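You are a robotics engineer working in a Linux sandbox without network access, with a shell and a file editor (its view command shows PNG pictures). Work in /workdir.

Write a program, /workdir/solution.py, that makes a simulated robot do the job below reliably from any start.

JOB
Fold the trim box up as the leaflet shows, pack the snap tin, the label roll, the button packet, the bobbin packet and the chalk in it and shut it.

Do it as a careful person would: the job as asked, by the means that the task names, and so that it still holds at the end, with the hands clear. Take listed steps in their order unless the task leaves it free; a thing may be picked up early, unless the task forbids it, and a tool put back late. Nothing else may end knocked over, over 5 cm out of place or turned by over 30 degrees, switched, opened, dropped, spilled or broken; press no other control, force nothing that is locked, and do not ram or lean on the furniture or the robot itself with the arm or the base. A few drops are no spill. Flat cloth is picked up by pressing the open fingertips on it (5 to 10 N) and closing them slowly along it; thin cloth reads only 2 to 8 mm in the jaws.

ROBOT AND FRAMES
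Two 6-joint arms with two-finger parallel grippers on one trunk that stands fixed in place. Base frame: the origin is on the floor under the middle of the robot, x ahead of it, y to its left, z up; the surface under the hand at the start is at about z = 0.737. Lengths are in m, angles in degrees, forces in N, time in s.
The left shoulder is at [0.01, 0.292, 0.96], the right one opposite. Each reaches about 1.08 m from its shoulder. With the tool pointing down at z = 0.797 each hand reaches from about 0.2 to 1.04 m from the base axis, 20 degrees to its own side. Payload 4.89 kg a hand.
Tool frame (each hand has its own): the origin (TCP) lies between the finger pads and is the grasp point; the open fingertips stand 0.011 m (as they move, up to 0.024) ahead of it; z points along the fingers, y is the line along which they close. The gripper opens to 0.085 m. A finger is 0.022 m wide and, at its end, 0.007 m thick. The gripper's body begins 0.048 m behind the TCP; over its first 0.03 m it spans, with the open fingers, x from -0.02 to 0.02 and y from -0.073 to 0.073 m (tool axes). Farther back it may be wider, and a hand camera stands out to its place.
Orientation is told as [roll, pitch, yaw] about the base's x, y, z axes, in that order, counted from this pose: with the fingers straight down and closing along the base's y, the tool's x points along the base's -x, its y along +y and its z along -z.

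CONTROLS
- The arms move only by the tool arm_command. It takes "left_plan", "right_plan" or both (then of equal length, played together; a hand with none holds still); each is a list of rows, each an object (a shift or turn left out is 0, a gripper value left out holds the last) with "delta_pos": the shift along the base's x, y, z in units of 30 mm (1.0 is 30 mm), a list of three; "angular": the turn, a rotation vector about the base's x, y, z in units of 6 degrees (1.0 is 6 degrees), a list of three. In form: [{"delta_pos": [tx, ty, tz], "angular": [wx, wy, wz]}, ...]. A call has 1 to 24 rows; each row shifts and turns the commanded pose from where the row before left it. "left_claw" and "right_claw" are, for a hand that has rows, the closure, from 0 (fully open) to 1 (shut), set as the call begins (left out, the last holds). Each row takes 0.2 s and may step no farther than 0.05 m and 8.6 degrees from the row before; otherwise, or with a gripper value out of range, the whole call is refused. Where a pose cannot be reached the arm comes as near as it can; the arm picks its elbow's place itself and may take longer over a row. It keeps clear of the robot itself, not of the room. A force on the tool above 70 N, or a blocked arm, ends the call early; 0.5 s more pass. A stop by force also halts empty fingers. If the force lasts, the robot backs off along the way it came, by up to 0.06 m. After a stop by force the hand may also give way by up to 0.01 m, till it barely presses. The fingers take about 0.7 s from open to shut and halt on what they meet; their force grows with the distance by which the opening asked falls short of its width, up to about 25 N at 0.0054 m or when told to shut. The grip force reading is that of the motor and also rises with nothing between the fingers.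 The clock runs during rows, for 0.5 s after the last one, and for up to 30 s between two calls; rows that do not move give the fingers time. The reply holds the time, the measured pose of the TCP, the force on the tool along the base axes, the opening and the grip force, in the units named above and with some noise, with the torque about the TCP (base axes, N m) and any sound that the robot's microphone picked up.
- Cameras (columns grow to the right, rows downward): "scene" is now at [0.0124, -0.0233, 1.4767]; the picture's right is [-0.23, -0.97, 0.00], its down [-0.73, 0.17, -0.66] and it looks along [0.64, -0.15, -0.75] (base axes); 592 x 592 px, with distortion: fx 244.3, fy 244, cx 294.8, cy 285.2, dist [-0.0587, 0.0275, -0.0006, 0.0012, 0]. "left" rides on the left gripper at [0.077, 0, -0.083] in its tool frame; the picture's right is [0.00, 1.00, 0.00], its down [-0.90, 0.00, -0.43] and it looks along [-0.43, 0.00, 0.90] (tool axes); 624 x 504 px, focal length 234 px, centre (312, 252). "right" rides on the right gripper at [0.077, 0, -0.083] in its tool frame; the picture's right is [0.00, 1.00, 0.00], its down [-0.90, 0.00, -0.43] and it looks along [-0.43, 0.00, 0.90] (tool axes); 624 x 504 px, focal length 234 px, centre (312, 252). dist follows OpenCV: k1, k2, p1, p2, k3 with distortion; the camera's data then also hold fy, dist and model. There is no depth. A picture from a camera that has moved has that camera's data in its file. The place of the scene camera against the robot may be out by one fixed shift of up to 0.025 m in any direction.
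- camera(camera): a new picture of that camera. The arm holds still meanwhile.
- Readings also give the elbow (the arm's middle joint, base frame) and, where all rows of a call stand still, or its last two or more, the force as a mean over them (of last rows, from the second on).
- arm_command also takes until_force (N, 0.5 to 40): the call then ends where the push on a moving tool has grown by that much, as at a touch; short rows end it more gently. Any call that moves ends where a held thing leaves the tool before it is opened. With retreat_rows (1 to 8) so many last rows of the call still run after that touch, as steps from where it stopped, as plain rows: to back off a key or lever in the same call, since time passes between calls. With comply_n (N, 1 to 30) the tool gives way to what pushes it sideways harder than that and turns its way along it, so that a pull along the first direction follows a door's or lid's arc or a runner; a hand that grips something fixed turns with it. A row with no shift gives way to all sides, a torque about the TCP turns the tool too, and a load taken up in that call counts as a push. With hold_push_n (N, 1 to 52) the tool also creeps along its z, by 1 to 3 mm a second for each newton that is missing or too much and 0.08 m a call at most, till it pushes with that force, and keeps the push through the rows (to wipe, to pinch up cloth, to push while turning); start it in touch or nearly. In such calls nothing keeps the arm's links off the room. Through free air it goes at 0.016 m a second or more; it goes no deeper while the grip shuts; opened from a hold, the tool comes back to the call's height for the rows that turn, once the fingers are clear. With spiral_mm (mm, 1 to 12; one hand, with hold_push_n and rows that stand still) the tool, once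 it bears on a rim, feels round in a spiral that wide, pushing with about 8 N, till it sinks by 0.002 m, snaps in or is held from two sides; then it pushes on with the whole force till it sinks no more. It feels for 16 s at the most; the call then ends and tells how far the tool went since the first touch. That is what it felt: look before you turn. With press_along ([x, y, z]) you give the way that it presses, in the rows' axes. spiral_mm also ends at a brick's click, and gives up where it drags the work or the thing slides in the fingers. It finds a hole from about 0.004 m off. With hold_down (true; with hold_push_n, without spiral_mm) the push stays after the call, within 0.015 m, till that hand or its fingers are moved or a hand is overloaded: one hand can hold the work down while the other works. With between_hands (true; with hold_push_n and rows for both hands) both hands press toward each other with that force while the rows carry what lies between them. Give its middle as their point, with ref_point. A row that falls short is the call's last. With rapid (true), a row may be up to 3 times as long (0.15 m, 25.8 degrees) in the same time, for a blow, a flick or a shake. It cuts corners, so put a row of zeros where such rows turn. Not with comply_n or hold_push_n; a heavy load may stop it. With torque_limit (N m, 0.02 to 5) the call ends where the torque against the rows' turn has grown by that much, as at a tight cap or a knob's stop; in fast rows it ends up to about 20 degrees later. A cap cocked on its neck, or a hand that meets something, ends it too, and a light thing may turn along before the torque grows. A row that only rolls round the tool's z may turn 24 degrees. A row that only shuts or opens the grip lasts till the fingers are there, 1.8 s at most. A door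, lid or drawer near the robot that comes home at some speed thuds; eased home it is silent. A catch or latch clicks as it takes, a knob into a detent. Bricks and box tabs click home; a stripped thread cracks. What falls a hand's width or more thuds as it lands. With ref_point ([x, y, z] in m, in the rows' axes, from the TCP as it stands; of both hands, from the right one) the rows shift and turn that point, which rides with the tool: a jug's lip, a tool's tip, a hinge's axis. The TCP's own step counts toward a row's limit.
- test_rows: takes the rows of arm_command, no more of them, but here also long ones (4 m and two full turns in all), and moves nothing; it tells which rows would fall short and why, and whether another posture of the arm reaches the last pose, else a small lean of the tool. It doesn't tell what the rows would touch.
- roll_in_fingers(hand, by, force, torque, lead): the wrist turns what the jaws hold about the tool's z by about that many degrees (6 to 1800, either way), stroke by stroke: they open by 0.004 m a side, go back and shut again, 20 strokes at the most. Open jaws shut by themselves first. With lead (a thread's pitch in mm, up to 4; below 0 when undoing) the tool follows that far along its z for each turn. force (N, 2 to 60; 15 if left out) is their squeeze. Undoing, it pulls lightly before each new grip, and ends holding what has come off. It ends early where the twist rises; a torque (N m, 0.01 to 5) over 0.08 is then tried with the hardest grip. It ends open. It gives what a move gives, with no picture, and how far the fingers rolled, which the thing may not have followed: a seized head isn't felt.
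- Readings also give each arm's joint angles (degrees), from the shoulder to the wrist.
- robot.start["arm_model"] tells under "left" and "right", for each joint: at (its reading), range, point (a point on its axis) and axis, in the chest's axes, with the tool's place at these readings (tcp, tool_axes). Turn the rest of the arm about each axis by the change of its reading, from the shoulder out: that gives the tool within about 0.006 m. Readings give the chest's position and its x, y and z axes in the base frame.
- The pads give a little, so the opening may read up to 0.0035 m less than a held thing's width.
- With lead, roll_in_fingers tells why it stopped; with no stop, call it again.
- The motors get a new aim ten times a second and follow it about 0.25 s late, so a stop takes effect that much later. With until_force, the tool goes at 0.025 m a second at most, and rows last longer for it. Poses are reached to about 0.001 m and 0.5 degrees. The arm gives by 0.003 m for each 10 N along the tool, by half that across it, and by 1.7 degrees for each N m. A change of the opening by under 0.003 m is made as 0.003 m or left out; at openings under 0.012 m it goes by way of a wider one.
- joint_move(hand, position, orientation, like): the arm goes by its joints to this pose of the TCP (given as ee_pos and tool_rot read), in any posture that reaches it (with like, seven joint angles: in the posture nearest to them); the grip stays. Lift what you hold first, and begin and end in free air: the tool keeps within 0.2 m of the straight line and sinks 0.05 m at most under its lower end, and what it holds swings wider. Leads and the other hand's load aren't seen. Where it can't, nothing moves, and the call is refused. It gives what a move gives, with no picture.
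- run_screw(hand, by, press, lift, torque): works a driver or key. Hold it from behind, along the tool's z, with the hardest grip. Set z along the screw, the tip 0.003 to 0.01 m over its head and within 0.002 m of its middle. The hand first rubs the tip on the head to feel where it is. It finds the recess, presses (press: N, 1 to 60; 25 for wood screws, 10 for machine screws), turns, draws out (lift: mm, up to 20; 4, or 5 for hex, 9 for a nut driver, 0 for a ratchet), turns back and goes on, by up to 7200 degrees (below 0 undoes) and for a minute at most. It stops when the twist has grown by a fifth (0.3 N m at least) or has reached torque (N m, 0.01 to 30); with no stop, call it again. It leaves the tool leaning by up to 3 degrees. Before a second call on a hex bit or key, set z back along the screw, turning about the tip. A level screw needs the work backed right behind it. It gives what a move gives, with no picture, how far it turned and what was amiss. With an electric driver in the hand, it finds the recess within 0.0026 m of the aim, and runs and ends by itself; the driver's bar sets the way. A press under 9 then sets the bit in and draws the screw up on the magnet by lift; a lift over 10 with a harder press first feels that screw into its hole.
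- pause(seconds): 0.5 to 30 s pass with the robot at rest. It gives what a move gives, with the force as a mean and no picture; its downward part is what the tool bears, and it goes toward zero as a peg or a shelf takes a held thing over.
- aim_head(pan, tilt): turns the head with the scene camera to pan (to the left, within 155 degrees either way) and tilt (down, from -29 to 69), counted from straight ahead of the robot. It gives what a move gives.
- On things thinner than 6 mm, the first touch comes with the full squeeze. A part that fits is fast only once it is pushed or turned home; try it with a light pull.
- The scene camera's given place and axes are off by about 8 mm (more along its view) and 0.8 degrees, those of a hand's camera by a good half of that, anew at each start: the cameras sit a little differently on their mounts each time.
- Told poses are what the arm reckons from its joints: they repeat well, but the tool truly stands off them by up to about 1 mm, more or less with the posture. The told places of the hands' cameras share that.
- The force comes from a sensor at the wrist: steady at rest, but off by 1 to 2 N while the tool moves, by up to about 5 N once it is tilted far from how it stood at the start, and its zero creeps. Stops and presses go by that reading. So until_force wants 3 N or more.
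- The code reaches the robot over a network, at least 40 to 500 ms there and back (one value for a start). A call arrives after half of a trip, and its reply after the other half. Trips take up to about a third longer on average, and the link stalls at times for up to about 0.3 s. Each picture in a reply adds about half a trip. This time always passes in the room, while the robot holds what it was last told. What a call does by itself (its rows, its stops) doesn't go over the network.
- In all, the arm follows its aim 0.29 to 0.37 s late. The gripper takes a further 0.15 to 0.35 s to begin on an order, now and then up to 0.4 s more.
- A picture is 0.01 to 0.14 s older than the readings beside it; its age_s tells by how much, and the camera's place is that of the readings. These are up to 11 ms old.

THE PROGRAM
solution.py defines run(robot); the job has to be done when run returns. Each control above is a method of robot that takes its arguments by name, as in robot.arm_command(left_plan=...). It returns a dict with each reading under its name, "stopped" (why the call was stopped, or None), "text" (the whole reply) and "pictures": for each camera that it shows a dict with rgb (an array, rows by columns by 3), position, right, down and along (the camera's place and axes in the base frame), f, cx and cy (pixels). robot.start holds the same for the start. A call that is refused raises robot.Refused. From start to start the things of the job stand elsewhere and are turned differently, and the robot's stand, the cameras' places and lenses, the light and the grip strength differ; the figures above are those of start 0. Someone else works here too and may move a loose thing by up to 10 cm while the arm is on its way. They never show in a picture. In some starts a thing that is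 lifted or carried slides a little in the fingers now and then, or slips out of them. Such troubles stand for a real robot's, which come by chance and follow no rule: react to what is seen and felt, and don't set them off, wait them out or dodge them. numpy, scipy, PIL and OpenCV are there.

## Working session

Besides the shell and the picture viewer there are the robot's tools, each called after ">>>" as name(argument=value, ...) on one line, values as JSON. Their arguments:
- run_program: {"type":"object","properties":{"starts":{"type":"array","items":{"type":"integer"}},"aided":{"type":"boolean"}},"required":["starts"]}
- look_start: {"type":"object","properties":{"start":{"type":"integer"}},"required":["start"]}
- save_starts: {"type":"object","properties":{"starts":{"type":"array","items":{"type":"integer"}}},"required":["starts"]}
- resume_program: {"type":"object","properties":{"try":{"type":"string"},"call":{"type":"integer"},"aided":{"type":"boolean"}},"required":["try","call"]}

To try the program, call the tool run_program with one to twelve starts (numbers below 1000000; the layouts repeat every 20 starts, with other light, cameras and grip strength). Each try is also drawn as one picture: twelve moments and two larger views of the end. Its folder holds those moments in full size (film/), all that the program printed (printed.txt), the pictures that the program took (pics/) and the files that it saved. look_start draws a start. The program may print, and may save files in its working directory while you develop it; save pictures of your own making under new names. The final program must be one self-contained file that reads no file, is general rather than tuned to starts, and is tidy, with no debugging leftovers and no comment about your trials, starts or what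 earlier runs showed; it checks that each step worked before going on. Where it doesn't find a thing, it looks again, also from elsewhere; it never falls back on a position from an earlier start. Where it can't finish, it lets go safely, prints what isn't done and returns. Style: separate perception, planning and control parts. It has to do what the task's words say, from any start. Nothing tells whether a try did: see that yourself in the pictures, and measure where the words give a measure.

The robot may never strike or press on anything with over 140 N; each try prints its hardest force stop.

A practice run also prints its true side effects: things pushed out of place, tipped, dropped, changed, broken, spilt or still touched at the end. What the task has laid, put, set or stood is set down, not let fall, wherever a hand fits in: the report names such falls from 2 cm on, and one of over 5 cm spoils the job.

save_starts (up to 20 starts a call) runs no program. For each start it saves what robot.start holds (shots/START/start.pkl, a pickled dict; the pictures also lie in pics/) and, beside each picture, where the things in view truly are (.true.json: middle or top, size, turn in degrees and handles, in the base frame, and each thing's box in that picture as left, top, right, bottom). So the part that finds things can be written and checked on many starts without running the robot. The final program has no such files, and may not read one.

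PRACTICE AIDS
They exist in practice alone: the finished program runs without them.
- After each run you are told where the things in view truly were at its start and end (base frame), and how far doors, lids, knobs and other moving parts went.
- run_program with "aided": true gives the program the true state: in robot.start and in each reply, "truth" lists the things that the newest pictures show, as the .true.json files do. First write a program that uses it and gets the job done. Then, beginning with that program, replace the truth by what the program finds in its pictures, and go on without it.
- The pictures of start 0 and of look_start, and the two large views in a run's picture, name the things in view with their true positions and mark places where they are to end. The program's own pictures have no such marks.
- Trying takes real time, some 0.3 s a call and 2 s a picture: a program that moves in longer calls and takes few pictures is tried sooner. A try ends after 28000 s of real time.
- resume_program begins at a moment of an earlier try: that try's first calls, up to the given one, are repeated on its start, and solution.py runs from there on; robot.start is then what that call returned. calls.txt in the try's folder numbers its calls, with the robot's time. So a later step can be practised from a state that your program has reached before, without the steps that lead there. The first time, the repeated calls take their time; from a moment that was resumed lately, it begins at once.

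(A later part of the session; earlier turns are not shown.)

```bash
cd /workdir && cat src/2_see.py src/2b_see.py src/2c_see.py
```

```text
# ===================================================================================== perception

# Ranges of warmth log(R/B), greenness log(G/sqrt(RB)) and log brightness, counted from the table's.
COLOURS = {
    "table": ((-0.17, 0.19), (-0.075, 0.075), (-0.9, 0.6)),
    "card": ((0.47, 1.35), (-0.15, 0.17), (-1.6, 1.0)),
    "navy": ((-1.0, 0.02), (-0.35, -0.055), (-1.8, -0.05)),
    "white": ((0.18, 0.47), (-0.1, 0.06), (-0.55, 1.2)),
    "red": ((0.6, 2.5), (-1.2, -0.28), (-1.8, 0.4)),
    "green": ((-0.6, 0.6), (0.24, 1.2), (-1.8, 0.4)),
    "yellow": ((0.7, 3.5), (0.17, 1.5), (-1.6, 0.6)),
}
CELL = 5.0
GRID = np.stack(np.meshgrid(np.arange(250, 1350, CELL), np.arange(-850, 850, CELL), indexing="ij"), -1)


def grid_index(points):
    """Fractional row and column of points on the table's grid."""
    return (points[..., :2] - GRID[0, 0]) / CELL


def fill(shape, polygons):
    mask = np.zeros(shape, np.float32)
    for polygon in polygons:
        cv2.fillPoly(mask, [np.round(polygon.clip(-9999, 9999) * 16).astype(np.int32)], 1, shift=4)
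    return mask


def sample(image, pixels):
    pixels = pixels.astype(np.float32)
    return cv2.remap(image, pixels[..., 0], pixels[..., 1], cv2.INTER_LINEAR)


class View:
    """One picture with its camera. `mount` is the camera's shift and turn from its told place."""

    def __init__(self, picture, mount):
        self.rgb, self.mount = picture["rgb"].astype(np.float32), mount
        self.told_eye = np.array(picture["position"]) * 1000
        self.told_axes = np.array([picture[key] for key in ("right", "down", "along")])
        self.focal = vec(picture["f"], picture.get("fy", picture["f"]))
        self.centre = vec(picture["cx"], picture["cy"]) - 0.5
        self.lens = picture.get("dist", np.zeros(5))
        red, green, blue = np.log(cv2.GaussianBlur(self.rgb, (0, 0), 0.7) + 8).transpose(2, 0, 1)
        tones = np.stack([red - blue, green - (red + blue) / 2, (red + green + blue) / 3], -1)
        tones -= self.table_tones(tones)
        self.masks = {colour: (cv2.inRange(tones, *zip(*ranges)) > 0).astype(np.float32)
                      for colour, ranges in COLOURS.items()}

    def table_tones(self, tones):
        """The table's colour in this picture: that of the bluish pixels in front of the robot."""
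        patch = GRID[50:150, 70:270]
        seen = sample(tones, self.project(np.insert(patch, 2, 740, axis=-1))).reshape(-1, 3)
        seen = seen[(seen[:, 0] < -0.1) & (seen[:, 0] > -0.6) & (abs(seen[:, 1]) < 0.15) & (seen[:, 2] > 4)]
        return np.median(seen, axis=0) if len(seen) > 30 else vec(-0.29, 0.04, 4.8)

    @property
    def eye(self):
        return self.told_eye + self.mount[:3] @ self.told_axes

    def project(self, points):
        local = (points - self.eye) @ (turn(self.mount[3:]) @ self.told_axes).T
        x, y = np.moveaxis(local[..., :2] / np.maximum(local[..., 2:], 1), -1, 0)
        k1, k2, p1, p2, k3 = self.lens
        r = x * x + y * y
        radial = 1 + r * (k1 + r * (k2 + r * k3)) + 2 * (p1 * y + p2 * x)
        return np.stack([x * radial + p2 * r, y * radial + p1 * r], -1) * self.focal + self.centre

    def onto_plane(self, points, z):
        """Where the rays through these points meet the level z."""
        rays = points - self.eye
        return self.eye + rays * (z - self.eye[2]) / np.minimum(rays[..., 2:], -1)

    def from_above(self, image, z):
        """An image of this view, redrawn on the table's grid at the level z."""
        return sample(image, self.project(np.insert(GRID, 2, z, axis=-1)))


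class Box(dict):
    """What is believed of the box: x, y, z and yaw of its base, and the angle of each crease."""

    @classmethod
    def flat(cls, x, y, z, yaw):
        return cls(dict.fromkeys(CREASES, 0.0), x=x, y=y, z=z, yaw=yaw)

    @property
    def frame(self):
        return Frame((self["x"], self["y"], self["z"]), self["yaw"])

    @property
    def gape(self):
        """The angle by which the lid stands open."""
        return 180 - self["back"] - self["lid"]

    def placings(self):
        """For each panel, the rotation and shift from the flat blank to the base frame."""
        frame = self.frame
        placed = {"base": (frame.axes, frame.origin)}
        for name in CREASES:
            panel = PANELS[name]
            rotation, shift = placed[panel.parent]
            crease = panel.crease + CARD / 2 * Z
            folded = rotation @ turn(self[name] * vec(panel.outward[1], -panel.outward[0], 0))
            placed[name] = folded, shift + (rotation - folded) @ crease
        return [np.array(part) for part in zip(*placed.values())]

    def place(self, panels, points):
        """Points of the flat blank, each on the panel with the given number, in the base frame."""
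        rotations, shifts = self.placings()
        return np.einsum("nij,nj->ni", rotations[panels], points) + shifts[panels]

    def faces(self):
        """All faces of the card, its cut edges included, in the base frame."""
        for panel, rotation, shift in zip(PANELS.values(), *self.placings()):
            under, over = (np.insert(vec(*panel.outline), 2, z, axis=1) @ rotation.T + shift for z in (0, CARD))
            yield from (under, over)
            yield from np.stack([under, over, np.roll(over, 1, 0), np.roll(under, 1, 0)], 1)


def outline_points(spacing=5.0):
    """Points along the panels' outlines: the panel's number, the point and the outline's direction."""
    found = []
    for number, panel in enumerate(PANELS.values()):
        corners = np.insert(vec(*panel.outline), 2, 0, axis=1)
        for start, end in zip(corners, np.roll(corners, -1, 0)):
            length = norm(end - start)
            along = (end - start) / length
            found += [(number, start + along * at, along) for at in np.arange(3, length - 2, spacing)]
    return [np.array(part) for part in zip(*found)]


OUTLINE = outline_points()
Edges = namedtuple("Edges", "panels points pixels normals")


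def expected_edges(view, box):
    """The points of the card's outline that should lie on its silhouette in this view."""
    panels, points, along = OUTLINE
    under, over, ahead = (view.project(box.place(panels, points + shift)) for shift in (0, CARD * Z, along))
    normals = (ahead - under)[:, ::-1] * (1, -1) / (norm(ahead - under)[:, None] + 1e-9)
    drawn = fill(view.rgb.shape[:2], map(view.project, box.faces()))
    found = []
    for outward in (normals, -normals):
        upper = ((over - under) * outward).sum(1, keepdims=True) > 0
        pixels = np.where(upper, over, under)
        clear = sample(1 - drawn, pixels[:, None] + outward[:, None] * vec(2, 4, 6)[:, None]).min(1) > 0.7
        found.append([part[clear] for part in (panels, points + upper * CARD * Z, pixels, outward)])
    return Edges(*map(np.concatenate, zip(*found)))


def seen_edges(view, box, reach):
    """Match the expected silhouette with card-to-table edges up to `reach` pixels away."""
    edges = expected_edges(view, box)
    if not len(edges.panels):
        return edges

    def profile(image, offsets):
        return sample(image, edges.pixels[:, None] + edges.normals[:, None] * offsets[..., None])

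    offsets = np.arange(-reach - 5, reach + 5.0)
    table, card = profile(view.masks["table"], offsets), profile(view.masks["card"], offsets)
    at = np.arange(5, len(offsets) - 4)
    score = (table[:, at + 1] * table[:, at + 2] * table[:, at + 4] * (1 - table[:, at - 1])
             * np.max([card[:, at - depth] for depth in (2, 3, 5)], axis=0))
    best = np.argmax((score > 0.5) * (2 - abs(offsets[at]) / reach), axis=1)
    found = score[np.arange(len(best)), best] > 0.5
    offset, window = offsets[at][best], np.linspace(-2.25, 2.25, 10)
    for _ in range(2):
        colours = profile(view.rgb, offset[:, None] + window)
        contrast = norm(colours - colours[:, -1:])
        covered = (contrast / (contrast[:, :3].mean(1, keepdims=True) + 1e-6)).clip(0, 1)
        offset = offset + 5 * (covered.mean(1) - 0.5)
    pixels = edges.pixels + edges.normals * offset[:, None]
    return Edges(edges.panels[found], edges.points[found], pixels[found], edges.normals[found])


Fit = namedtuple("Fit", "box doubt matched clash")


def fit_box(views, box, doubts, mounts=(), reaches=(14, 6, 3)):
    """Fit the box's silhouette to the views.

    `doubts` tells which of its values may change, and by about how much; `mounts` lists the camera
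    mounts that are fitted along, each with its doubts. The result tells the doubts that remain,
    how many edge points were matched, and the share of them that the pictures contradict.
    """
    box = Box(box)
    unknowns = [(box, key) for key in doubts] + [(mount, index) for mount, _ in mounts for index in range(6)]
    scale = np.concatenate([list(doubts.values())] + [doubt for _, doubt in mounts])
    prior = np.concatenate([[box[key] for key in doubts], np.zeros(6 * len(mounts))])

    def errors(values):
        for (owner, key), value in zip(unknowns, values):
            owner[key] = value
        return np.concatenate([
            ((view.project(box.place(edges.panels, edges.points)) - edges.pixels) * edges.normals).sum(1)
            for view, edges in zip(views, matches)])

    values = vec(*[owner[key] for owner, key in unknowns])
    for reach in reaches:
        matches = [seen_edges(view, box, reach) for view in views]
        shifted = np.array([errors(values + 0.01 * unit) for unit in np.eye(len(values))])
        error = errors(values)
        slopes = (shifted - error) / 0.01
        for spread in (reach, reach / 2, reach / 4, reach / 4):
            weighted = slopes / (1 + (error / spread) ** 2) ** 2 / 4
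            normal = weighted @ slopes.T + np.diag(scale ** -2.0)
            values = values - np.linalg.solve(normal, weighted @ error + (values - prior) / scale ** 2)
            error = errors(values)
    doubt = dict(zip(doubts, np.sqrt(np.diag(np.linalg.inv(normal)))))
    return Fit(box, doubt, int((abs(error) < 1.5).sum()), max(clash(view, box) for view in views))


def clash(view, box, names=PANELS):
    """The share of the silhouette with table just inside it or card just outside it."""
    edges = expected_edges(view, box)
    chosen = np.isin(edges.panels, [list(PANELS).index(name) for name in names])
    if not chosen.any():
        return 0.0
    probes = edges.pixels[chosen, None] + edges.normals[chosen, None] * vec(-3.5, 3.5)[:, None]
    drawn = fill(view.rgb.shape[:2], map(view.project, box.faces()))
    table, card, drawn = (sample(mask, probes) > 0.5 for mask in (view.masks["table"], view.masks["card"], drawn))
    wrong = (table[:, 0] & drawn[:, 0]) | card[:, 1]
    return wrong.sum() / (wrong.sum() + (card[:, 0] & table[:, 1]).sum() + 3)


def search_box(view, box, turns):
    """The box's rough place anywhere on the table, trying it turned by each of `turns`."""
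    seen = view.from_above(view.masks["card"] - view.masks["table"], box["z"])
    half, best = 80, (-np.inf, None)
    for angle in turns:
        tried = Box(box, yaw=box["yaw"] + angle)
        faces = ((view.onto_plane(face, box["z"]) - tried.frame.origin)[:, 1::-1] / CELL + half
                 for face in tried.faces())
        inside = cv2.erode(fill((2 * half + 1,) * 2, faces), np.ones((3, 3)))
        score = cv2.filter2D(seen, -1, 2 * inside - cv2.dilate(inside, np.ones((9, 9))),
                             borderType=cv2.BORDER_CONSTANT)
        if score.max() > best[0]:
            tried["x"], tried["y"] = GRID[np.unravel_index(score.argmax(), score.shape)]
            best = score.max(), tried
    return best[1]


def find_thing(view, kind, level, near=None, others=()):
    """The thing of this kind that lies at the given level, or None if the view does not show it."""
    mask = view.masks[kind.colour]
    if kind.colour != "white":
        mask = ndimage.binary_fill_holes(mask).astype(np.float32)
    mask = cv2.GaussianBlur(mask, (0, 0), 0.8)
    own, ground = (view.from_above(image, level + kind.height)
                   for image in (mask, view.masks["table"] + view.masks["card"]))
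    blobs = ndimage.gaussian_filter(own, 18 / CELL) * ndimage.gaussian_filter(ground, 60 / CELL) ** 2
    if near is not None:
        blobs[norm(GRID - near[:2]) > 150] = 0
    peaks = (blobs == ndimage.maximum_filter(blobs, 7)) & (blobs > 0.02)
    starts = GRID[peaks][np.argsort(-blobs[peaks])[:16]]
    things = [fit_thing(view, mask, kind, vec(*start, level)) for start in starts]
    things = [thing for thing in things if all(norm(thing.place - other.place) > 20 for other in others)]
    scores = [likeness(view, thing) for thing in things]
    DEV['scores'] = list(zip(scores, things))  #DEV
    return things[np.argmax(scores)] if max(scores, default=0) > (0.57 if near is None else 0.3) else None


def silhouette(view, kind, places, yaw):
    """Points on the outline of a thing's colour, for each of the places, and their normals."""
    rim, normals = (part @ turn(yaw * Z).T for part in rim_of(kind))
    if kind.colour == "navy":
        return places[:, None] + rim * TIN_PRINT + kind.height * Z, normals
    foot = places[:, None] + rim
    hidden = ((view.eye - foot) * normals).sum(-1, keepdims=True) < 0
    return foot + hidden * kind.height * Z, normals


def fit_thing(view, mask, kind, place):
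    """Shift and turn a thing's silhouette till its colour lies inside it and not around it."""
    depths = vec(-6, -3.5, -1.2, 1.2, 3.5, 6) * (1 + norm(place - view.eye) / 2000)
    yaw, steps = 0.0, np.arange(-2, 3)
    for shift, turns in ((7, np.arange(0, 180, 15)), (4, 8 * steps), (1.5, 3 * steps), (0.5, steps)):
        places = place + shift * np.array([(x, y, 0) for x in steps for y in steps])
        yaws = [0.0] if kind.round else yaw + turns
        scores = []
        for angle in yaws:
            points, normals = silhouette(view, kind, places, angle)
            probes = points[:, :, None] + normals[:, None] * depths[:, None]
            seen = sample(mask, view.project(probes.reshape(-1, len(depths), 3)))
            scores.append((seen @ -np.sign(depths)).reshape(len(places), -1).sum(1))
        best = np.unravel_index(np.argmax(scores), np.shape(scores))
        yaw, place = yaws[best[0]], places[best[1]]
    return Thing(kind, place, yaw)


def likeness(view, thing):
    """From 0 to 1: does the thing's colour show on its top, with table or card all round it?"""
    def share(points, *colours):
        return sum(sample(view.masks[colour], view.project(points[None])).mean() for colour in colours)

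    kind = thing.kind
    (outline,), normals = silhouette(view, kind, thing.place[None], thing.yaw)
    around = outline + 11 * normals
    top, rim = thing.place + kind.height * Z, rim_of(kind)[0] @ turn(thing.yaw * Z).T
    if kind.colour == "white":
        on_top = share(top + 0.8 * rim, "white") ** 2 * min(1, 0.65 + share(top + 0.2 * rim, "card"))
    else:
        on_top = min(1, 1.4 * share(top + (0.55 if kind.round else 0.75) * rim, kind.colour))
    return on_top * max(0, 1 - 3 * share(around, kind.colour)) * min(1, 2 * share(around, "table", "card"))


class Table:
    """The table top as one view shows it: how far each place is from its edge and from clutter."""

    CLUTTER_HEIGHT = 270

    def __init__(self, view, box, things):
        z = box["z"]
        known = list(box.faces()) + [thing.surface() for thing in things]
        known = [cv2.convexHull(grid_index(view.onto_plane(points, z))[:, ::-1].astype(np.float32))
                 for points in known]
        free = (view.from_above(view.masks["table"], z) > 0.5) | ndimage.binary_dilation(
            fill(GRID.shape[:2], known), iterations=3)
        parts, _ = ndimage.label(ndimage.binary_opening(ndimage.binary_closing(free, iterations=3), iterations=6))
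        free = parts == np.argmax(np.bincount(parts.ravel())[1:]) + 1
        top = fill(free.shape, [cv2.convexHull(np.argwhere(free)[:, ::-1].astype(np.float32))]) > 0
        self.along = turn(wrap(cv2.minAreaRect(GRID[free].astype(np.float32))[2], 90) * Z)[:2, 1]
        self.right_end = np.percentile(GRID[free] @ self.along, 0.3)
        in_front = np.maximum.accumulate(top[::-1])[::-1] & ~top
        clutter = ndimage.binary_opening(~(free | in_front), iterations=2)
        self.to_edge = ndimage.distance_transform_edt(top, CELL) - ndimage.distance_transform_edt(~top, CELL)
        self.to_clutter = ndimage.distance_transform_edt(~clutter, CELL)
        depth = ndimage.distance_transform_edt(clutter, CELL)
        self.clutter = np.vstack([np.insert(GRID[abs(depth - CELL - height / 6) < 0.6 * CELL][::2], 2, z + height, 1)
                                  for height in range(10, self.CLUTTER_HEIGHT, 25)])

    def edge_gap(self, points):
        return ndimage.map_coordinates(self.to_edge, grid_index(points).T, order=1, mode="nearest").T

    def end_gap(self, point):
        return point[:2] @ self.along - self.right_end

    def clutter_gap(self, points):
        return ndimage.map_coordinates(self.to_clutter, grid_index(points).T, order=1, mode="nearest").T


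def search_angles(views, box, names):
    """The box with these creases set so that it covers the most card and the least table."""
    def agreement(tried):
        faces = list(tried.faces())
        covered = sum((fill(view.rgb.shape[:2], map(view.project, faces))
                       * (view.masks["card"] - view.masks["table"])).sum() for view in views)
        return covered - sum(abs(tried[name] - box[name]) for name in names)

    best = max([box, *[Box(box, **dict.fromkeys(names, angle)) for angle in (0, 25, 50, 90)]], key=agreement)
    for name in list(names) * 2:
        best = max([best, *[Box(best, **{name: angle}) for angle in range(0, 111, 10)]], key=agreement)
    return best


def ear_angle(view, box, name):
    """An ear's angle from the dark and light flutes along its top edge; None if they do not show."""
    outline = vec(*PANELS[name].outline)
    x = outline[np.argmax(abs(outline[:, 0])), 0]
    edge = PANELS[name].crease + np.arange(8, 40)[:, None] * PANELS[name].outward + vec(x, 0, CARD / 2)
    panels = np.full(len(edge), list(PANELS).index(name))
    angles = np.arange(-45, 110.0)
    pixels = np.array([view.project(Box(box, **{name: angle}).place(panels, edge)) for angle in angles])
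    light = np.log(view.rgb.mean(-1) + 8)
    flutes = np.max([np.median(abs(np.diff(sample(light, pixels + (u, v)))), axis=1)
                     for u in (-1, 0, 1) for v in (-1, 0, 1)], axis=0)
    return float(angles[np.argmax(flutes)]) if flutes.max() > 5 * np.median(flutes) else None
```

```bash
cd /workdir && cat src/3_plan.py src/4_control.py
```

```text
# ======================================================================================= planning

FROM_FRONT, FROM_LID = 90, -90     # spins that put the hand's camera on that side of the box
GRIP_HEIGHT = 5.0                  # of the fingertips above a thing's underside
BLANK_MIDDLE, BLANK_HALF = vec(0, 74), vec(139.5, 263)

# Each thing's x, y and spin in the box; packed in this order, the fingers have room at every place.
SLOTS = dict(zip(KINDS, [(-5, 50, 71), (-55, 22, 8), (-36, -39, 90), (45, 7, 0), (32, -42, 90)]))

# The poses of the job that are hardest to reach for the hand at the front and the hand at the lid.
FAR_POSES = (
    [(vec(104, -30, 0), tool(FROM_FRONT)), (vec(127, -120, 13), tool(0, 30)), (vec(45, 50, 120), tool())],
    [(vec(127, 245, 20), tool(FROM_LID)), (vec(127, 120, 13), tool(0, -30)), (vec(45, -45, 120), tool()),
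     (vec(0, 150, 215), tool(0, 37))],
)


class Grasp(namedtuple("Grasp", "hand tip axes width")):
    """A fingertip pose in the base frame at which a hand holds a thing across the given width."""

    def hover(self):
        return self.tip - 105 * self.axes[:, 2], self.axes

    def slack(self):
        return min(self.hand.arm.slack(self.tip + lift * Z, self.axes) for lift in (0, 105))


def rectangle_gap(points, middle, half):
    beyond = abs(points[..., :2] - middle) - half
    return norm(np.maximum(beyond, 0)) + np.minimum(beyond.max(-1), 0)


def blank_gap(box, points):
    """How far points lie outside the rectangle round the flat blank."""
    return rectangle_gap(box.frame.from_base(points), BLANK_MIDDLE, BLANK_HALF)


def gripper_gap(points, tip, axes, opening):
    """The least distance from the points to the gripper; negative where one lies inside it."""
    x, y, z = ((points - tip) @ axes).T
    half = opening / 2
    ahead = np.interp(-z, (45, 55, 85, 100, 145, 165), (FINGER, 20, 39, 98, 98, 45))
    behind = np.interp(-z, (45, 55, 85, 95, 155, 165), (FINGER, 20, 39, 58, 58, 45))
    aside = np.interp(-z, (0, 6, 45, 80, 105, 125), (half + 7, half + 12, half + 30, 76, 76, 45))
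    return np.max([x - ahead, -x - behind, abs(y) - aside, z], axis=0).min(initial=99)


def load_gap(points, tip, axes, kind):
    """The least distance from the points to a thing held by its width."""
    local = (points - tip) @ axes
    half = vec(kind.length, kind.width) / 2
    beside = norm(local[:, :2]) - half[0] if kind.round else rectangle_gap(local, 0, half)
    return np.maximum(beside, tip[2] - GRIP_HEIGHT - points[:, 2]).min(initial=99)


def box_points(box):
    """Points on the raised parts of the box."""
    panels, points, _ = OUTLINE
    lid = vec(*[(x, HALF_LENGTH + WALL + y, 0) for x in range(-75, 76, 25) for y in range(10, 160, 15)])
    points = np.vstack([points, lid]) + CARD / 2 * Z
    points = box.place(np.r_[panels, np.full(len(lid), list(PANELS).index("lid"))], points)
    return points[points[:, 2] > box["z"] + 12]


def work_room(box, arms, table):
    """The arms' spare reach, and the blank's distance from the table's edge and from clutter."""
    frame = box.frame
    reach = min(arm.slack(*frame.pose_to_base(*pose)) for arm, poses in zip(arms, FAR_POSES) for pose in poses)
    outline = frame.to_base(vec(*[(x, y, 0) for x in (-140, 140) for y in range(-140, 300, 60)]))
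    return vec(reach, table.edge_gap(outline).min(), table.clutter_gap(outline).min())


def workable(box, arms, table):
    return (work_room(box, arms, table) > (18, 12, 52)).all() and abs(wrap(box["yaw"], 180)) < 14


def free_of_work(points, box, goal):
    """By how much things lying at the points stay clear of the box's way and of the folding."""
    gap = blank_gap(goal, points) - 68
    for part in np.linspace(0, 0.8, 5):
        between = Box(box, **{key: box[key] + part * (goal[key] - box[key]) for key in ("x", "y", "yaw")})
        gap = np.minimum(gap, blank_gap(between, points) - 42)
    return gap


def choose_work_pose(box, things, arms, table):
    """Where the box should lie for folding: within reach, with room, and with little to shift."""
    square = box["yaw"] - wrap(box["yaw"], 180)
    places = vec(*[thing.place for thing in things]).reshape(-1, 3)

    def cost(goal):
        lack = np.maximum((60, 55, 95) - work_room(goal, arms, table), 0)
        return ((lack ** 2).sum() / 12 + 12 * (free_of_work(places, box, goal) < 0).sum()
                + 2 * abs(goal["yaw"] - square) + 0.1 * norm(goal.frame.origin - box.frame.origin))

    return min((Box(box, x=x, y=y, yaw=square + yaw) for x in range(560, 790, 12)
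                for y in range(-100, 101, 25) for yaw in (-8, -4, 0, 4, 8)), key=cost)


def grasps_of(thing, hands, leans):
    """All reachable grasps of a thing, leaning about the closing line by each of `leans`."""
    kind = thing.kind
    for spin in range(-120, 121, 15) if kind.round else wrap(thing.yaw + np.arange(0, 360, 90)):
        width = kind.width if abs(wrap(spin - thing.yaw, 180)) < 45 else kind.length
        for hand in hands:
            for lean in leans:
                grasp = Grasp(hand, thing.place + (GRIP_HEIGHT + 5 * abs(sind(lean))) * Z,
                              tool(spin) @ turn(lean * Y), width)
                if abs(spin) < 126 and grasp.slack() > 8:
                    yield grasp


def choose_grasp(grasps, obstacles):
    """The grasp with enough room and the least lean and stretch, and the room that it has."""
    def rated(grasp):
        gap = gripper_gap(obstacles, grasp.tip, grasp.axes, min(grasp.width + 20, OPEN))
        lean = np.degrees(np.arccos(min(-grasp.axes[2, 2], 1)))
        return (4 * min(gap, 15) + min(grasp.slack(), 200) / 10 - lean - grasp.width / 3
                - abs(spin_of(grasp.axes)) / 20), grasp, gap

    return max(map(rated, grasps), key=lambda option: option[0], default=(0, None, -np.inf))[1:]


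def choose_spot(grasp, others, box, goal, table):
    """The grasp shifted to the nearest roomy place on the table that is out of the way."""
    spots = np.insert(GRID[::3, ::3].reshape(-1, 2), 2, grasp.tip[2], axis=1)
    room = np.min([free_of_work(spots, box, goal) - 15, table.edge_gap(spots) - 100,
                   table.clutter_gap(spots) - 110, 850 - norm((spots - grasp.hand.arm.points[0])[:, :2]),
                   *[norm(spots - other.place) - 110 for other in others]], axis=0)
    spots = spots[np.argsort(norm(spots - grasp.tip) - 12 * np.minimum(room, 0))]
    options = (grasp._replace(tip=spot) for spot in spots if grasp.hand.arm.slack(spot, tool()) > 30)
    return next((option for option in options if option.slack() > 8), None)


def choose_slot(kind, grasp, box, packed):
    """The grasp shifted to the thing's place in the box, or to other room there if that is taken."""
    frame, (x, y, spin) = box.frame, SLOTS[kind]
    obstacles = np.vstack([box_points(box), *[thing.surface() for thing in packed]])

    def rated(place, angle):
        tip, axes = frame.pose_to_base(place, tool(angle))
        slot = grasp._replace(tip=tip, axes=axes)
        if abs(spin_of(axes)) > 125 or slot.slack() < 5:
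            return -np.inf, slot
        gap = min(gripper_gap(obstacles, tip, axes, kind.width) + 1, load_gap(obstacles, tip, axes, kind), 5)
        return (gap - min(norm(place[:2] - (x, y)) / 3 + abs(wrap(angle - spin, 180)) / 10, 4)
                - abs(spin_of(axes) - spin_of(grasp.axes)) / 500), slot

    def best(places, z, angles):
        return max((rated(vec(*place, z), angle) for place in places for angle in angles),
                   key=lambda option: option[0])

    floor = CARD + GRIP_HEIGHT
    anywhere = [(u, v) for u in range(-60, 61, 8) for v in range(-54, 59, 8)]
    nearby = [(x + u, y + v) for u in range(-4, 5, 2) for v in range(-4, 5, 2)]
    for option in ((nearby, floor, (spin, spin + 180)), (anywhere, floor, range(-90, 91, 45)),
                   (anywhere, floor + 24, (-90, 0, 90))):
        rating, slot = best(*option)
        if rating > -4:
            return slot
    return None


def choose_route(arm, start, goal, obstacles, frame, table, load=None):
    """Waypoints from one fingertip pose to above another, as low as is safe and over the table."""
    (x0, y0, _), (x1, y1, _) = frame.from_base(start[0]), frame.from_base(goal[0])
    detours = [[], [(min(x0, x1, 100), y0), (min(x0, x1, 100), y1)]]
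    if load:
        detours += [[(x0, y), (lane, y), (lane, y1)] for lane in (-160, 205) for y in (y0, max(y0, 360))]
    routes = []
    for lift in (38, 70, 130, 200, 270) if load else (90, 170, 270):
        level = frame.origin[2] + lift
        first, last = ((vec(*tip[:2], max(tip[2], level)), axes) for tip, axes in (start, goal))
        for detour in detours:
            middle = [(frame.to_base(vec(*via, lift)), start[1]) for via in detour]
            if len(detour) == 3:
                middle[1:] = [frame.pose_to_base(vec(*via, lift), tool()) for via in detour[1:]]
            way = unwound([first, *middle, last])
            length = norm(np.diff([tip for tip, _ in way], axis=0)).sum()
            routes.append((lift + length / 10 + (200 if min(table.edge_gap(vec(
                *[tip for tip, _ in way]))) < 5 and load else 0), way))

    def gap(way):
        opening = load.width if load else OPEN
        return min(min(gripper_gap(obstacles, *pose, opening), arm.slack(*pose) + 7,
                       load_gap(obstacles, *pose, load) if load else 99) for pose in poses_along(way))

    ways = [way for _, way in sorted(routes, key=lambda route: route[0])]
    return next((way for way in ways if gap(way) > 7), None) or max(ways, key=gap)


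def unwound(way):
    """The way with halts added so that the wrist spins through its middle, not past its stop."""
    result = way[:1]
    for (tip, axes), (next_tip, next_axes) in zip(way, way[1:]):
        if abs(spin_of(axes) - spin_of(next_axes)) > 150:
            result.append(((tip + next_tip) / 2, tool((spin_of(axes) + spin_of(next_axes)) / 2)))
        result.append((next_tip, next_axes))
    return result


def poses_along(way):
    for (tip, axes), (next_tip, next_axes) in zip(way, way[1:]):
        rotvec = turn_between(axes, next_axes)
        for part in np.linspace(0, 1, 2 + int(max(norm(next_tip - tip) / 25, norm(rotvec) / 15))):
            yield tip + part * (next_tip - tip), turn(part * rotvec) @ axes


# ======================================================================================== control

class Interrupted(Exception):
    """Something did not go as expected; the step can be tried again after a new look."""


class Unfinished(Exception):
    """The job cannot be carried on."""


class Hand:
    """One arm, commanded by the pose of its fingertips in the rig's working frame."""

    def __init__(self, rig, name):
        self.rig, self.name = rig, name
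        self.arm = Arm(rig.robot.start["arm_model"][name], rig.robot.start["chest position"])
        self.opening = self.width
        self.sent = self.measured()

    def reading(self, key):
        return np.array(self.rig.reply[f"{self.name}_{key}"], float)

    def measured(self):
        """The pose of the TCP in the base frame."""
        axes = Rotation.from_euler("xyz", self.reading("tool_rot"), degrees=True).as_matrix()
        return self.reading("ee_pos") * 1000, axes @ tool()

    def tip_pose(self, tcp, axes):
        return self.rig.frame.pose_from_base(tcp + axes[:, 2] * finger_reach(self.opening), axes)

    def tcp_pose(self, tip, axes):
        tip, axes = self.rig.frame.pose_to_base(tip, axes)
        return tip - axes[:, 2] * finger_reach(self.opening), axes

    @property
    def width(self):
        return float(self.reading("gripper_width")) * 1000

    @property
    def holding(self):
        return self.width > self.opening + 2

    @property
    def tip(self):
        return self.tip_pose(*self.measured())[0]

    @property
    def aim(self):
        return self.tip_pose(*self.sent)[0]

    @property
    def axes(self):
        return self.tip_pose(*self.sent)[1]

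    @property
    def push(self):
        """The force that the hand puts on what it touches."""
        return -self.reading("wrist_force") @ self.rig.frame.axes

    def give(self, push):
        """How far beyond a contact the hand has to aim to push with this force."""
        axes = self.rig.frame.axes
        return axes.T @ self.arm.compliance(self.reading("joint angles")) @ axes @ push

    def go(self, *way, opening=None, **options):
        openings = {} if opening is None else {self: opening}
        return self.rig.move({self: way}, openings, **options)

    def grip(self, opening):
        """Open or shut the fingers, keeping their tips level with where they are."""
        self.go(*[self.aim] * 4, opening=opening)

    def let_go(self, floor):
        """Set down whatever the fingers still hold, right where they are, and open them."""
        if self.holding:
            with suppress(Interrupted):
                if norm(self.push) < 5:
                    self.go(vec(*self.tip[:2], floor), step=5, until_force=5)
            with suppress(Interrupted):
                self.grip(self.width + 10)

    def rise(self, z):
        """Ease off whatever the hand presses on and go straight up to at least this height."""
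        for _ in range(4):
            with suppress(Interrupted):
                tip = self.tip
                if tip[2] < z - 10 or norm(self.push) > 6:
                    self.go(tip + 3 * Z, vec(*tip[:2], max(z, tip[2] + 20)), step=30)
                return


class Rig:
    """Both arms. Turns fingertip waypoints into rows and keeps track of the commanded poses."""

    ROWS_PER_CALL = 24

    def __init__(self, robot):
        self.robot, self.reply = robot, robot.start
        self.frame = Frame((0, 0, 0))
        self.hands = self.left, self.right = Hand(self, "left"), Hand(self, "right")
        self.clicks = 0

    def take(self, reply):
        self.reply = reply
        self.clicks += str(reply.get("heard")).count("click")

    def wait(self, seconds):
        self.take(self.robot.pause(seconds=seconds))

    def settle(self, *hands):
        """Let hands in free air come to rest, and reckon on from where they are."""
        self.wait(0.6)
        for hand in hands:
            log_sync(hand)  #DEV
            hand.sent = hand.measured()

    def move(self, ways, openings=None, step=40.0, **options):
        """Move hands together through waypoints: points or (point, axes). False at a touch."""
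        openings = dict(openings or {})
        for hand, opening in openings.items():
            hand.opening = opening
        poses = self.interpolate(ways, step)
        check_rows(self, poses)  #DEV
        for first in range(0, max(map(len, poses.values())), self.ROWS_PER_CALL):
            call = dict(options)
            for hand in ways:
                call[f"{hand.name}_plan"] = rows = []
                for tcp, axes in poses[hand][first:first + self.ROWS_PER_CALL]:
                    rows.append({"delta_pos": ((tcp - hand.sent[0]) / 30).tolist(),
                                 "angular": (turn_between(hand.sent[1], axes) / 6).tolist()})
                    hand.sent = tcp, axes
                if hand in openings:
                    call[f"{hand.name}_claw"] = float(np.clip(1 - openings.pop(hand) / OPEN, 0, 1))
            self.take(self.robot.arm_command(**call))
            check_reply(self, ways)  #DEV
            astray = any(norm(hand.tip - hand.aim) > 10 + 0.6 * norm(hand.push) for hand in ways)
            stopped = self.reply["stopped"] or astray and "an arm fell short of its aim"
            if stopped:
                for hand in self.hands:
                    if hand in ways or norm(hand.push) < 8:
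                        hand.sent = hand.measured()
                if "as was asked" in stopped:
                    return False
                raise Interrupted(stopped)
        return True

    @staticmethod
    def interpolate(ways, step, step_angle=8.0):
        """The TCP poses, row by row, that take all hands through their waypoints in step."""
        poses = {hand: [] for hand in ways}
        now = {hand: (hand.aim, hand.axes) for hand in ways}
        for index in range(max(map(len, ways.values()))):
            legs, rows = {}, 1
            for hand, way in ways.items():
                goal = way[min(index, len(way) - 1)]
                tip, axes = now[hand]
                now[hand] = goal if isinstance(goal, tuple) else (goal, axes)
                shift, rotvec = now[hand][0] - tip, turn_between(axes, now[hand][1])
                legs[hand] = tip, axes, shift, rotvec
                rows = max(rows, int(max(norm(shift) / step, norm(rotvec) / step_angle) + 0.999))
            for hand, (tip, axes, shift, rotvec) in legs.items():
                poses[hand] += [hand.tcp_pose(tip + part * shift, turn(part * rotvec) @ axes)
                                for part in np.arange(1, rows + 1) / rows]
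        return poses
```

```bash
cd /workdir && cat src/5_skills.py
```

```text
# ========================================================================================= skills

class Crease(namedtuple("Crease", "point inward length")):
    """A crease lying on the table, the way that its panel folds, and the panel's length."""

    @classmethod
    def of(cls, name, along, length):
        panel = PANELS[name]
        return cls(panel.crease + along * abs(np.cross(panel.outward, Z)), -panel.outward, length)

    def at(self, out, z):
        return self.point - out * self.inward + z * Z

    def face(self, angle, radius):
        """A point on the panel's outer face."""
        return self.at(radius * cosd(angle) + CARD / 2 * sind(angle),
                       radius * sind(angle) + CARD / 2 * (1 - cosd(angle)))

    def radial(self, angle):
        return cosd(angle) * self.inward - sind(angle) * Z

    def onward(self, angle):
        return sind(angle) * self.inward + cosd(angle) * Z


def pad_offset(axes, inward):
    """From the middle between the open fingertips to the pad of the outer one."""
    return -OPEN / 2 * axes[:, 1] * np.sign(axes[:, 1] @ inward)


def hold_down(hand, point, axes, force):
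    """Press the shut fingers on a point of the card."""
    tip = point + FINGER * abs(axes[2, 0]) * Z
    hand.go(*unwound([(hand.aim, hand.axes), (vec(*tip[:2], 90), axes)])[1:], tip + 25 * Z, opening=0)
    hand.go(tip, tip + hand.give(-force * Z), step=7)
    say('hold', hand, only='')  #DEV
    if hand.push[2] > -force / 3 or abs(hand.tip[2] - tip[2]) > 8:
        raise Interrupted("the card is not under the holding hand")


def reach_behind(hand, crease, spin):
    """Lower the open gripper with one pad just outside a panel's edge."""
    axes = turn(3.5 * np.cross(crease.inward, Z)) @ tool(spin)
    foot = crease.at(crease.length + 5, 0) - pad_offset(axes, crease.inward)
    hand.go((foot + 75 * Z, axes), foot + 30 * Z, foot + 18 * Z, foot + 6 * Z, opening=OPEN)


def prise_up(hand, crease, top, grips=(14, 14), moment=260.0):
    """Lift a panel that lies flat by pushing the pad against its cut edge and following the arc.

    `grips` is that push at the start and at the top. Let go, the panel stays about 10 degrees up.
    """
    length, pad, zero = crease.length, pad_offset(hand.axes, crease.inward), hand.push

    def at(out, z):
        return crease.at(out, z) - pad

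    def on_edge(angle, radial, onward=None):
        onward = min(angle / 18, 1) * moment / length if onward is None else onward
        return (at(edge - length * (1 - cosd(angle)), floor + length * sind(angle))
                + hand.give(radial * crease.radial(angle) + onward * crease.onward(angle)))

    hand.go(at(length + 5, 0), at(length + 5, 0) + hand.give(-5 * Z), step=6)
    floor = (hand.tip + pad)[2]
    if floor > 2.2:
        raise Interrupted("the finger is not on the table")
    edge = length
    for _ in range(4):
        hand.go(at(edge + 4, floor), on_edge(0, 0, -2), *[on_edge(0, grips[0], -2)] * 2, step=5)
        edge = (crease.point - hand.tip - pad) @ crease.inward
        log('  edge %.1f floor %.1f' % (edge - length, floor), hand.push - zero)  #DEV
        if (hand.push - zero) @ crease.inward < 2.5:
            break
        radial, angle = grips[0], 0.0
        for height in (0, 1.5, 4, *np.linspace(8, length * sind(top), max(5, int(length / 9)))):
            held = norm(hand.push - zero) > 4
            if norm(hand.push - zero) < 2.5:
                break
            lack = np.interp(angle, (0, top), grips) - (hand.push - zero) @ crease.radial(angle)
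            radial += np.clip(0.8 * lack, -3, 5)
            before, angle = angle, np.degrees(np.arcsin(height / length))
            hand.go(*[on_edge(part, radial, None if height else -2) for part in ((before + angle) / 2, angle)])
            if length > 50: say('  lift %.0f rad %.0f on %.0f' % (angle, (hand.push - zero) @ crease.radial(angle), (hand.push - zero) @ crease.onward(angle)), only='fw wt iw')  #DEV
        if not held: log('  POPPED at %.0f' % angle)  #DEV
        hand.go(at(edge + 4, max((hand.tip + pad)[2] - 5, floor + 2)), at(edge + 4, floor + 2))
        if held:
            return
    raise Interrupted("the card's edge slips off the pad")


def fold_over(hand, crease, start, top, moment=220.0, dwell=0, lean=0):
    """Push a panel up from its angle `start` with the pad behind it, and bend it on to `top`."""
    if start < 13:
        prise_up(hand, crease, 33 if crease.length > 45 else 36)
        start = 10
    length, radius = crease.length, crease.length - 9
    pad, zero = pad_offset(hand.axes, crease.inward), hand.push

    def under_edge(angle, radial, load):
        return (crease.at(length * cosd(angle), max(length * sind(angle) - 7, 1)) - pad
                + hand.give(radial * crease.radial(angle) + load / length * crease.onward(angle)))

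    hand.go(*[under_edge(start, 7, 0) + 3 * crease.inward] * 2, step=3)
    crease = crease._replace(point=crease.at((crease.point - hand.tip - pad) @ crease.inward - length * cosd(start), 0))
    say('retouch %s' % crease.point, hand, only='')  #DEV
    hand.go(under_edge(start + 1, 8, 100), *[under_edge(angle, np.interp(angle, (20, 50), (8, 0)), 260)
                                             for angle in start + np.arange(10, 41, 10)])
    say('stage2', hand, only='')  #DEV
    if norm(hand.push - zero) < 2:
        raise Interrupted("the panel slipped off the pad")
    if lean:
        axes = turn(lean * np.cross(crease.inward, Z)) @ hand.axes
        touch, pad = hand.aim + pad, pad_offset(axes, crease.inward)
        hand.go((touch - pad, axes))

    def on_face(angle, load=0.0):
        return crease.face(angle, radius) - pad + hand.give(load / radius * crease.onward(angle))

    hand.go(crease.at(0.3 * length, radius) - pad, *[on_face(angle, 220) for angle in range(90, top, 15)],
            on_face(top, moment), step=12)
    say('over', hand, only='')  #DEV
    if dwell:
        hand.rig.wait(dwell)
    hand.go(*map(on_face, range(top - 20, 89, -20)), on_face(90) - 3 * crease.inward,
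            crease.at(length / 2, radius) - pad, crease.at(length / 2, 75) - pad, step=20)


def press_crease(hand, crease, spin, top, force):
    """Bend a standing panel far over with the shut fingers, and give the crease time to set."""
    radius = crease.length - 9

    def on_face(angle, share=0.0):
        return (crease.face(angle, radius) - np.interp(angle, (90, 130), (13, 7)) * crease.inward
                + hand.give(share * force * crease.onward(angle)))

    hand.go((crease.at(crease.length, 75), tool(spin)), crease.at(crease.length, radius - 2), opening=0, step=15)
    hand.go(on_face(90), on_face(110), on_face(130, 0.5), on_face(145, 0.75), on_face(top, 1), step=10)
    say('crease', hand, only='')  #DEV
    hand.rig.wait(10)
    hand.go(on_face(130), on_face(100), on_face(80), on_face(80) + 45 * Z, step=15)


def sweep_ear(hand, side, end, start, top):
    """Swing an ear inward about its upright crease with the shut fingers."""
    def behind(angle, z=13.0, radius=38.0):
        off = CARD / 2 + FINGER * abs(cosd(angle)) + 6 * abs(sind(angle))
        return vec(side * (93 - radius * sind(angle) + off * cosd(angle)),
                   end * (EAR_ROOT + radius * cosd(angle) + off * sind(angle)), z)

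    hand.go((behind(start - 15, 75), tool(0, -30 * end)), *[behind(start - 15, z) for z in (45, 28, 13)], opening=0)
    hand.go(*map(behind, np.linspace(start + 3, top, 10)), *[behind(top)] * 3)
    say('ear', hand, only='')  #DEV
    hand.go(*map(behind, np.linspace(top, 55, 5)[1:]), behind(55, 75))


def behind_inner_wall(hand, wall, inner, radius, lap=0.0, force=None):
    """Where the shut fingers push on the inner wall, given the slopes of the front and inner wall."""
    y = HALF_LENGTH + WALL * cosd(wall) + radius * cosd(inner) + CARD / 2 * sind(inner) + FINGER
    z = WALL * sind(wall) + radius * sind(inner) + CARD / 2 * (1 - cosd(inner)) - lap
    return vec(0, -y, max(z, 1.2)) + hand.give(vec(0, *force or (3 * sind(inner), 3 * cosd(inner))))


def raise_front_wall(hand, slope):
    """Lift the inner wall from the slope that it has, and push it on till the front wall stays half up."""
    if slope < 15:
        # On this wide arc the front wall rises a little too, so the outer of the two top creases gives first.
        arc = Crease(-(HALF_LENGTH + WALL + WALL_TOP + INNER_WALL - 70) * Y, Y, 70)
        reach_behind(hand, arc, 0)
        prise_up(hand, arc, 46, grips=(14, 7), moment=200)
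    hand.go(hand.aim + 40 * Z, vec(0, -205, hand.aim[2] + 55), (vec(0, -205, 35), tool(FROM_FRONT)), opening=0)
    hand.go(vec(0, -205, 2), step=12)
    say('A0', hand, only='fw wt iw')  #DEV
    behind = partial(behind_inner_wall, hand)
    hand.go(behind(1, 10, 51.5, 7, (4, 0)), behind(4, 22, 51.5, 7, (6, 0)), behind(7, 35, 51.5, 7, (8, -1)),
            behind(9, 50, 51, 7, (8, -3)), step=6)
    say('A1', hand, only='fw wt iw')  #DEV
    if hand.push[1] < 2 and slope < 25:
        raise Interrupted("the inner wall slipped off the finger")
    hand.go(behind(8, 70, 50, 7, (6, -3)), behind(4, 90, 43, 0, (6, -3)),
            behind(35, 105, 42), behind(60, 125, 42), behind(80, 148, 36), step=8)
    say('A2', hand, only='fw wt iw')  #DEV
    hand.rig.wait(3)
    hand.go(behind(55, 110, 36), vec(0, -165, 75), step=15)


def roll_inner_wall(hand, upright):
    """Hold the front wall this far up till its crease has set, and bend the inner wall down over the ears."""
    crease, behind = Crease.of("front", 0, WALL), partial(behind_inner_wall, hand)
    hand.go((vec(0, -165, hand.aim[2]), tool(FROM_FRONT, 15)), vec(0, -165, 16), opening=0)
    say('A3', hand, only='fw wt iw')  #DEV
    hand.go(vec(0, -142, 16), *[crease.face(angle, 40) - FINGER * upward(15) + hand.give(6 * Y)
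                                for angle in (45, 65, upright)], step=8)
    hand.rig.wait(6)
    say('A4', hand, only='fw wt iw lfe rfe')  #DEV
    hand.go(vec(0, -135, 36), (vec(0, -140, 75), tool(FROM_FRONT)), step=15)
    hand.go(*[behind(*slopes, 42) for slopes in ((60, 115), (75, 145), (82, 160), (84, 170), (84, 180))], step=8)
    say('B', hand, only='fw wt iw lfe rfe')  #DEV
    for y, z in ((-58, 46), (-56, 42), (-55, 36), (-55, 28)):
        hand.go(vec(0, y, z), step=5)
        say('down', hand, only='fw wt iw')  #DEV
        if hand.push[2] < -35:
            break
    if hand.tip[2] > 42:
        raise Interrupted("the inner wall does not bend down")


def push_wall_home(hand, holder):
    """Push the inner wall's foot against the ears, as hard as it takes, with the holding hand pushing back."""
    hand.go(vec(0, -52, 24), (vec(0, -48, 10), tool(FROM_FRONT, -7)), vec(0, -54, 10), step=5)
    rest, start, force = holder.aim, holder.tip[1], 12
    for _ in range(16):
        _, y, z = hand.tip
        hand.rig.move({hand: [vec(0, y, min(z, 12)) + hand.give(vec(0, -force, 3))],
                       holder: [rest + holder.give(0.7 * force * Y)]}, step=3)
        say('in %d' % force, hand, holder, only='fw wt iw')  #DEV
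        short, stuck = hand.tip[1] + start - holder.tip[1] + 67, y - hand.tip[1] < 1.5
        if short < -5 or stuck and force >= (24 if short < 2 else 44):
            break
        force += stuck * (6 if force < 24 else 4)
    hand.rig.move({hand: [vec(0, -50, 14)], holder: [rest]}, step=8)
    hand.go((vec(0, -50, 70), tool(FROM_FRONT)))


def press_on(hand, point, forces):
    """Press straight down on a point with each of the forces in turn; returns the height reached."""
    hand.go(point + 20 * Z)
    hand.go(point, step=7)
    for force in forces:
        hand.go(point + hand.give(-force * Z), step=3)
        say('press', hand, only='fw wt iw')  #DEV
    height = hand.tip[2]
    hand.rise(point[2] + 30)
    return height


def upward(angle):
    """The direction of a panel of the lid's chain that has swung up by this angle."""
    return vec(0, cosd(angle), sind(angle))


def on_lid(back, lid, radius):
    return vec(0, HALF_LENGTH, CARD / 2) + WALL * upward(back) + radius * upward(back + lid)


def on_flap(back, lid, flap, radius):
    return on_lid(back, lid, LID) + radius * upward(back + lid + flap)


def behind_lid(hand, back, lid, radius, lean, force=0.0):
    """The pose in which a corner of the shut fingers pushes on the lid's outer face."""
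    outward = upward(back + lid - 90)
    tip = on_lid(back, lid, radius) + CARD / 2 * outward + FINGER * upward(-lean)
    return tip - hand.give(force * outward), tool(FROM_LID, -lean)


def lift_lid(hand, box):
    """Pinch the flap and lift the lid by it, so that the back wall's crease sets part way."""
    def pinch(back, lid, flap, radius=18.0):
        return on_flap(back, lid, flap, radius), tool(0, back + lid + flap - 90)

    start = box["back"], box["lid"], box["flap"] + 8
    hand.go(pinch(*start, 65), opening=34)
    hand.go(pinch(*start), step=15)
    hand.grip(0)
    say('pinch w%.1f' % hand.width, hand, only='')  #DEV
    hand.go(*[pinch(back, min(back, 10), 58) for back in (10, 20, 30, 42, 54, 64) if back > start[0]], step=12)
    say('lifted w%.1f' % hand.width, hand, only='')  #DEV
    hand.rig.wait(4)
    hand.go(pinch(54, 7, 56), pinch(42, 3, 56), pinch(30, 0, 56), step=15)
    hand.grip(30)
    hand.go(pinch(30, 0, 56, 75))


def reach_under_lid(hand, slope):
    """Bring the shut fingers from behind to the outer face of the lid, which rests at this slope."""
    tip, axes = behind_lid(hand, max(slope - 9, 17), 0, 125, 50)
    behind = vec(0, on_lid(slope, 0, LID)[1] + 45, tip[2])
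    hand.go((vec(0, behind[1] + 10, hand.aim[2]), tool(FROM_LID, -20)), (behind + 40 * Z, axes), behind, opening=0)
    hand.go((tip, axes), step=20)


def at_hinge(hand, angle, force, lean=10):
    """The pose that pushes the lid over to this angle, close to its crease on the upright back wall."""
    return behind_lid(hand, 90.5, angle, 32, lean, force)


def swing_lid(hand, back, lid):
    """Push the back wall upright and the lid more than half way over the box."""
    if back + lid < 70:
        reach_under_lid(hand, back + lid)
        hand.go(behind_lid(hand, 60, 0, 125, 45), behind_lid(hand, 78, 2, 125, 40), step=15)
    else:
        hand.go((vec(0, 260, 200), tool(FROM_LID, -40)), vec(0, 190, 75))
    hand.go(behind_lid(hand, 80, min(lid, 55) + 2, 32, 40), step=15)
    hand.go(*[at_hinge(hand, max(angle, min(lid, 55)), 8, lean) for angle, lean in ((10, 35), (34, 22), (55, 12))],
            step=5)
    say('push', hand, only='')  #DEV


def tuck_flap(front, rear, gape, pushed):
    """Bend the flap in and guide it down behind the front wall; the lid gapes so far when pushed so far."""
    def before_flap(opening, flap, radius):
        face = on_flap(90, 90 - opening, flap, radius) + CARD / 2 * upward(90 - opening + flap)
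        return face - FINGER * upward(20), tool(FROM_FRONT, 20)

    front.go(before_flap(gape + 1, 40, 34), step=15)
    front.go(before_flap(gape, 65, 33), before_flap(gape, 85, 29), before_flap(gape, 108, 24), step=3)
    say('tuck', front, rear, only='')  #DEV
    for opening in (19, 14, 10):
        front.rig.move({front: [before_flap(opening, 106, 20)],
                        rear: [at_hinge(rear, pushed + gape - opening, 12)]}, step=4)
        say('down', front, rear, only='')  #DEV
    front.go(front.aim - 25 * Y, step=6)
    say('shut', rear, only='bw l lf')  #DEV


def press_lid(front, rear):
    """Press the lid level with the rim, and give its crease time to set."""
    front.go(vec(*front.aim[:2], 90), (vec(0, -60, 90), tool(FROM_FRONT)), vec(0, -60, 68), step=20)
    front.go(vec(0, -60, RIM + 5), step=4)
    front.rig.move({front: [vec(0, -60, RIM - 2.5)], rear: [rear.tip + 4 * Z]}, step=3)
    say('shut', front, rear, only='bw l lf')  #DEV
    front.rig.wait(10)
```

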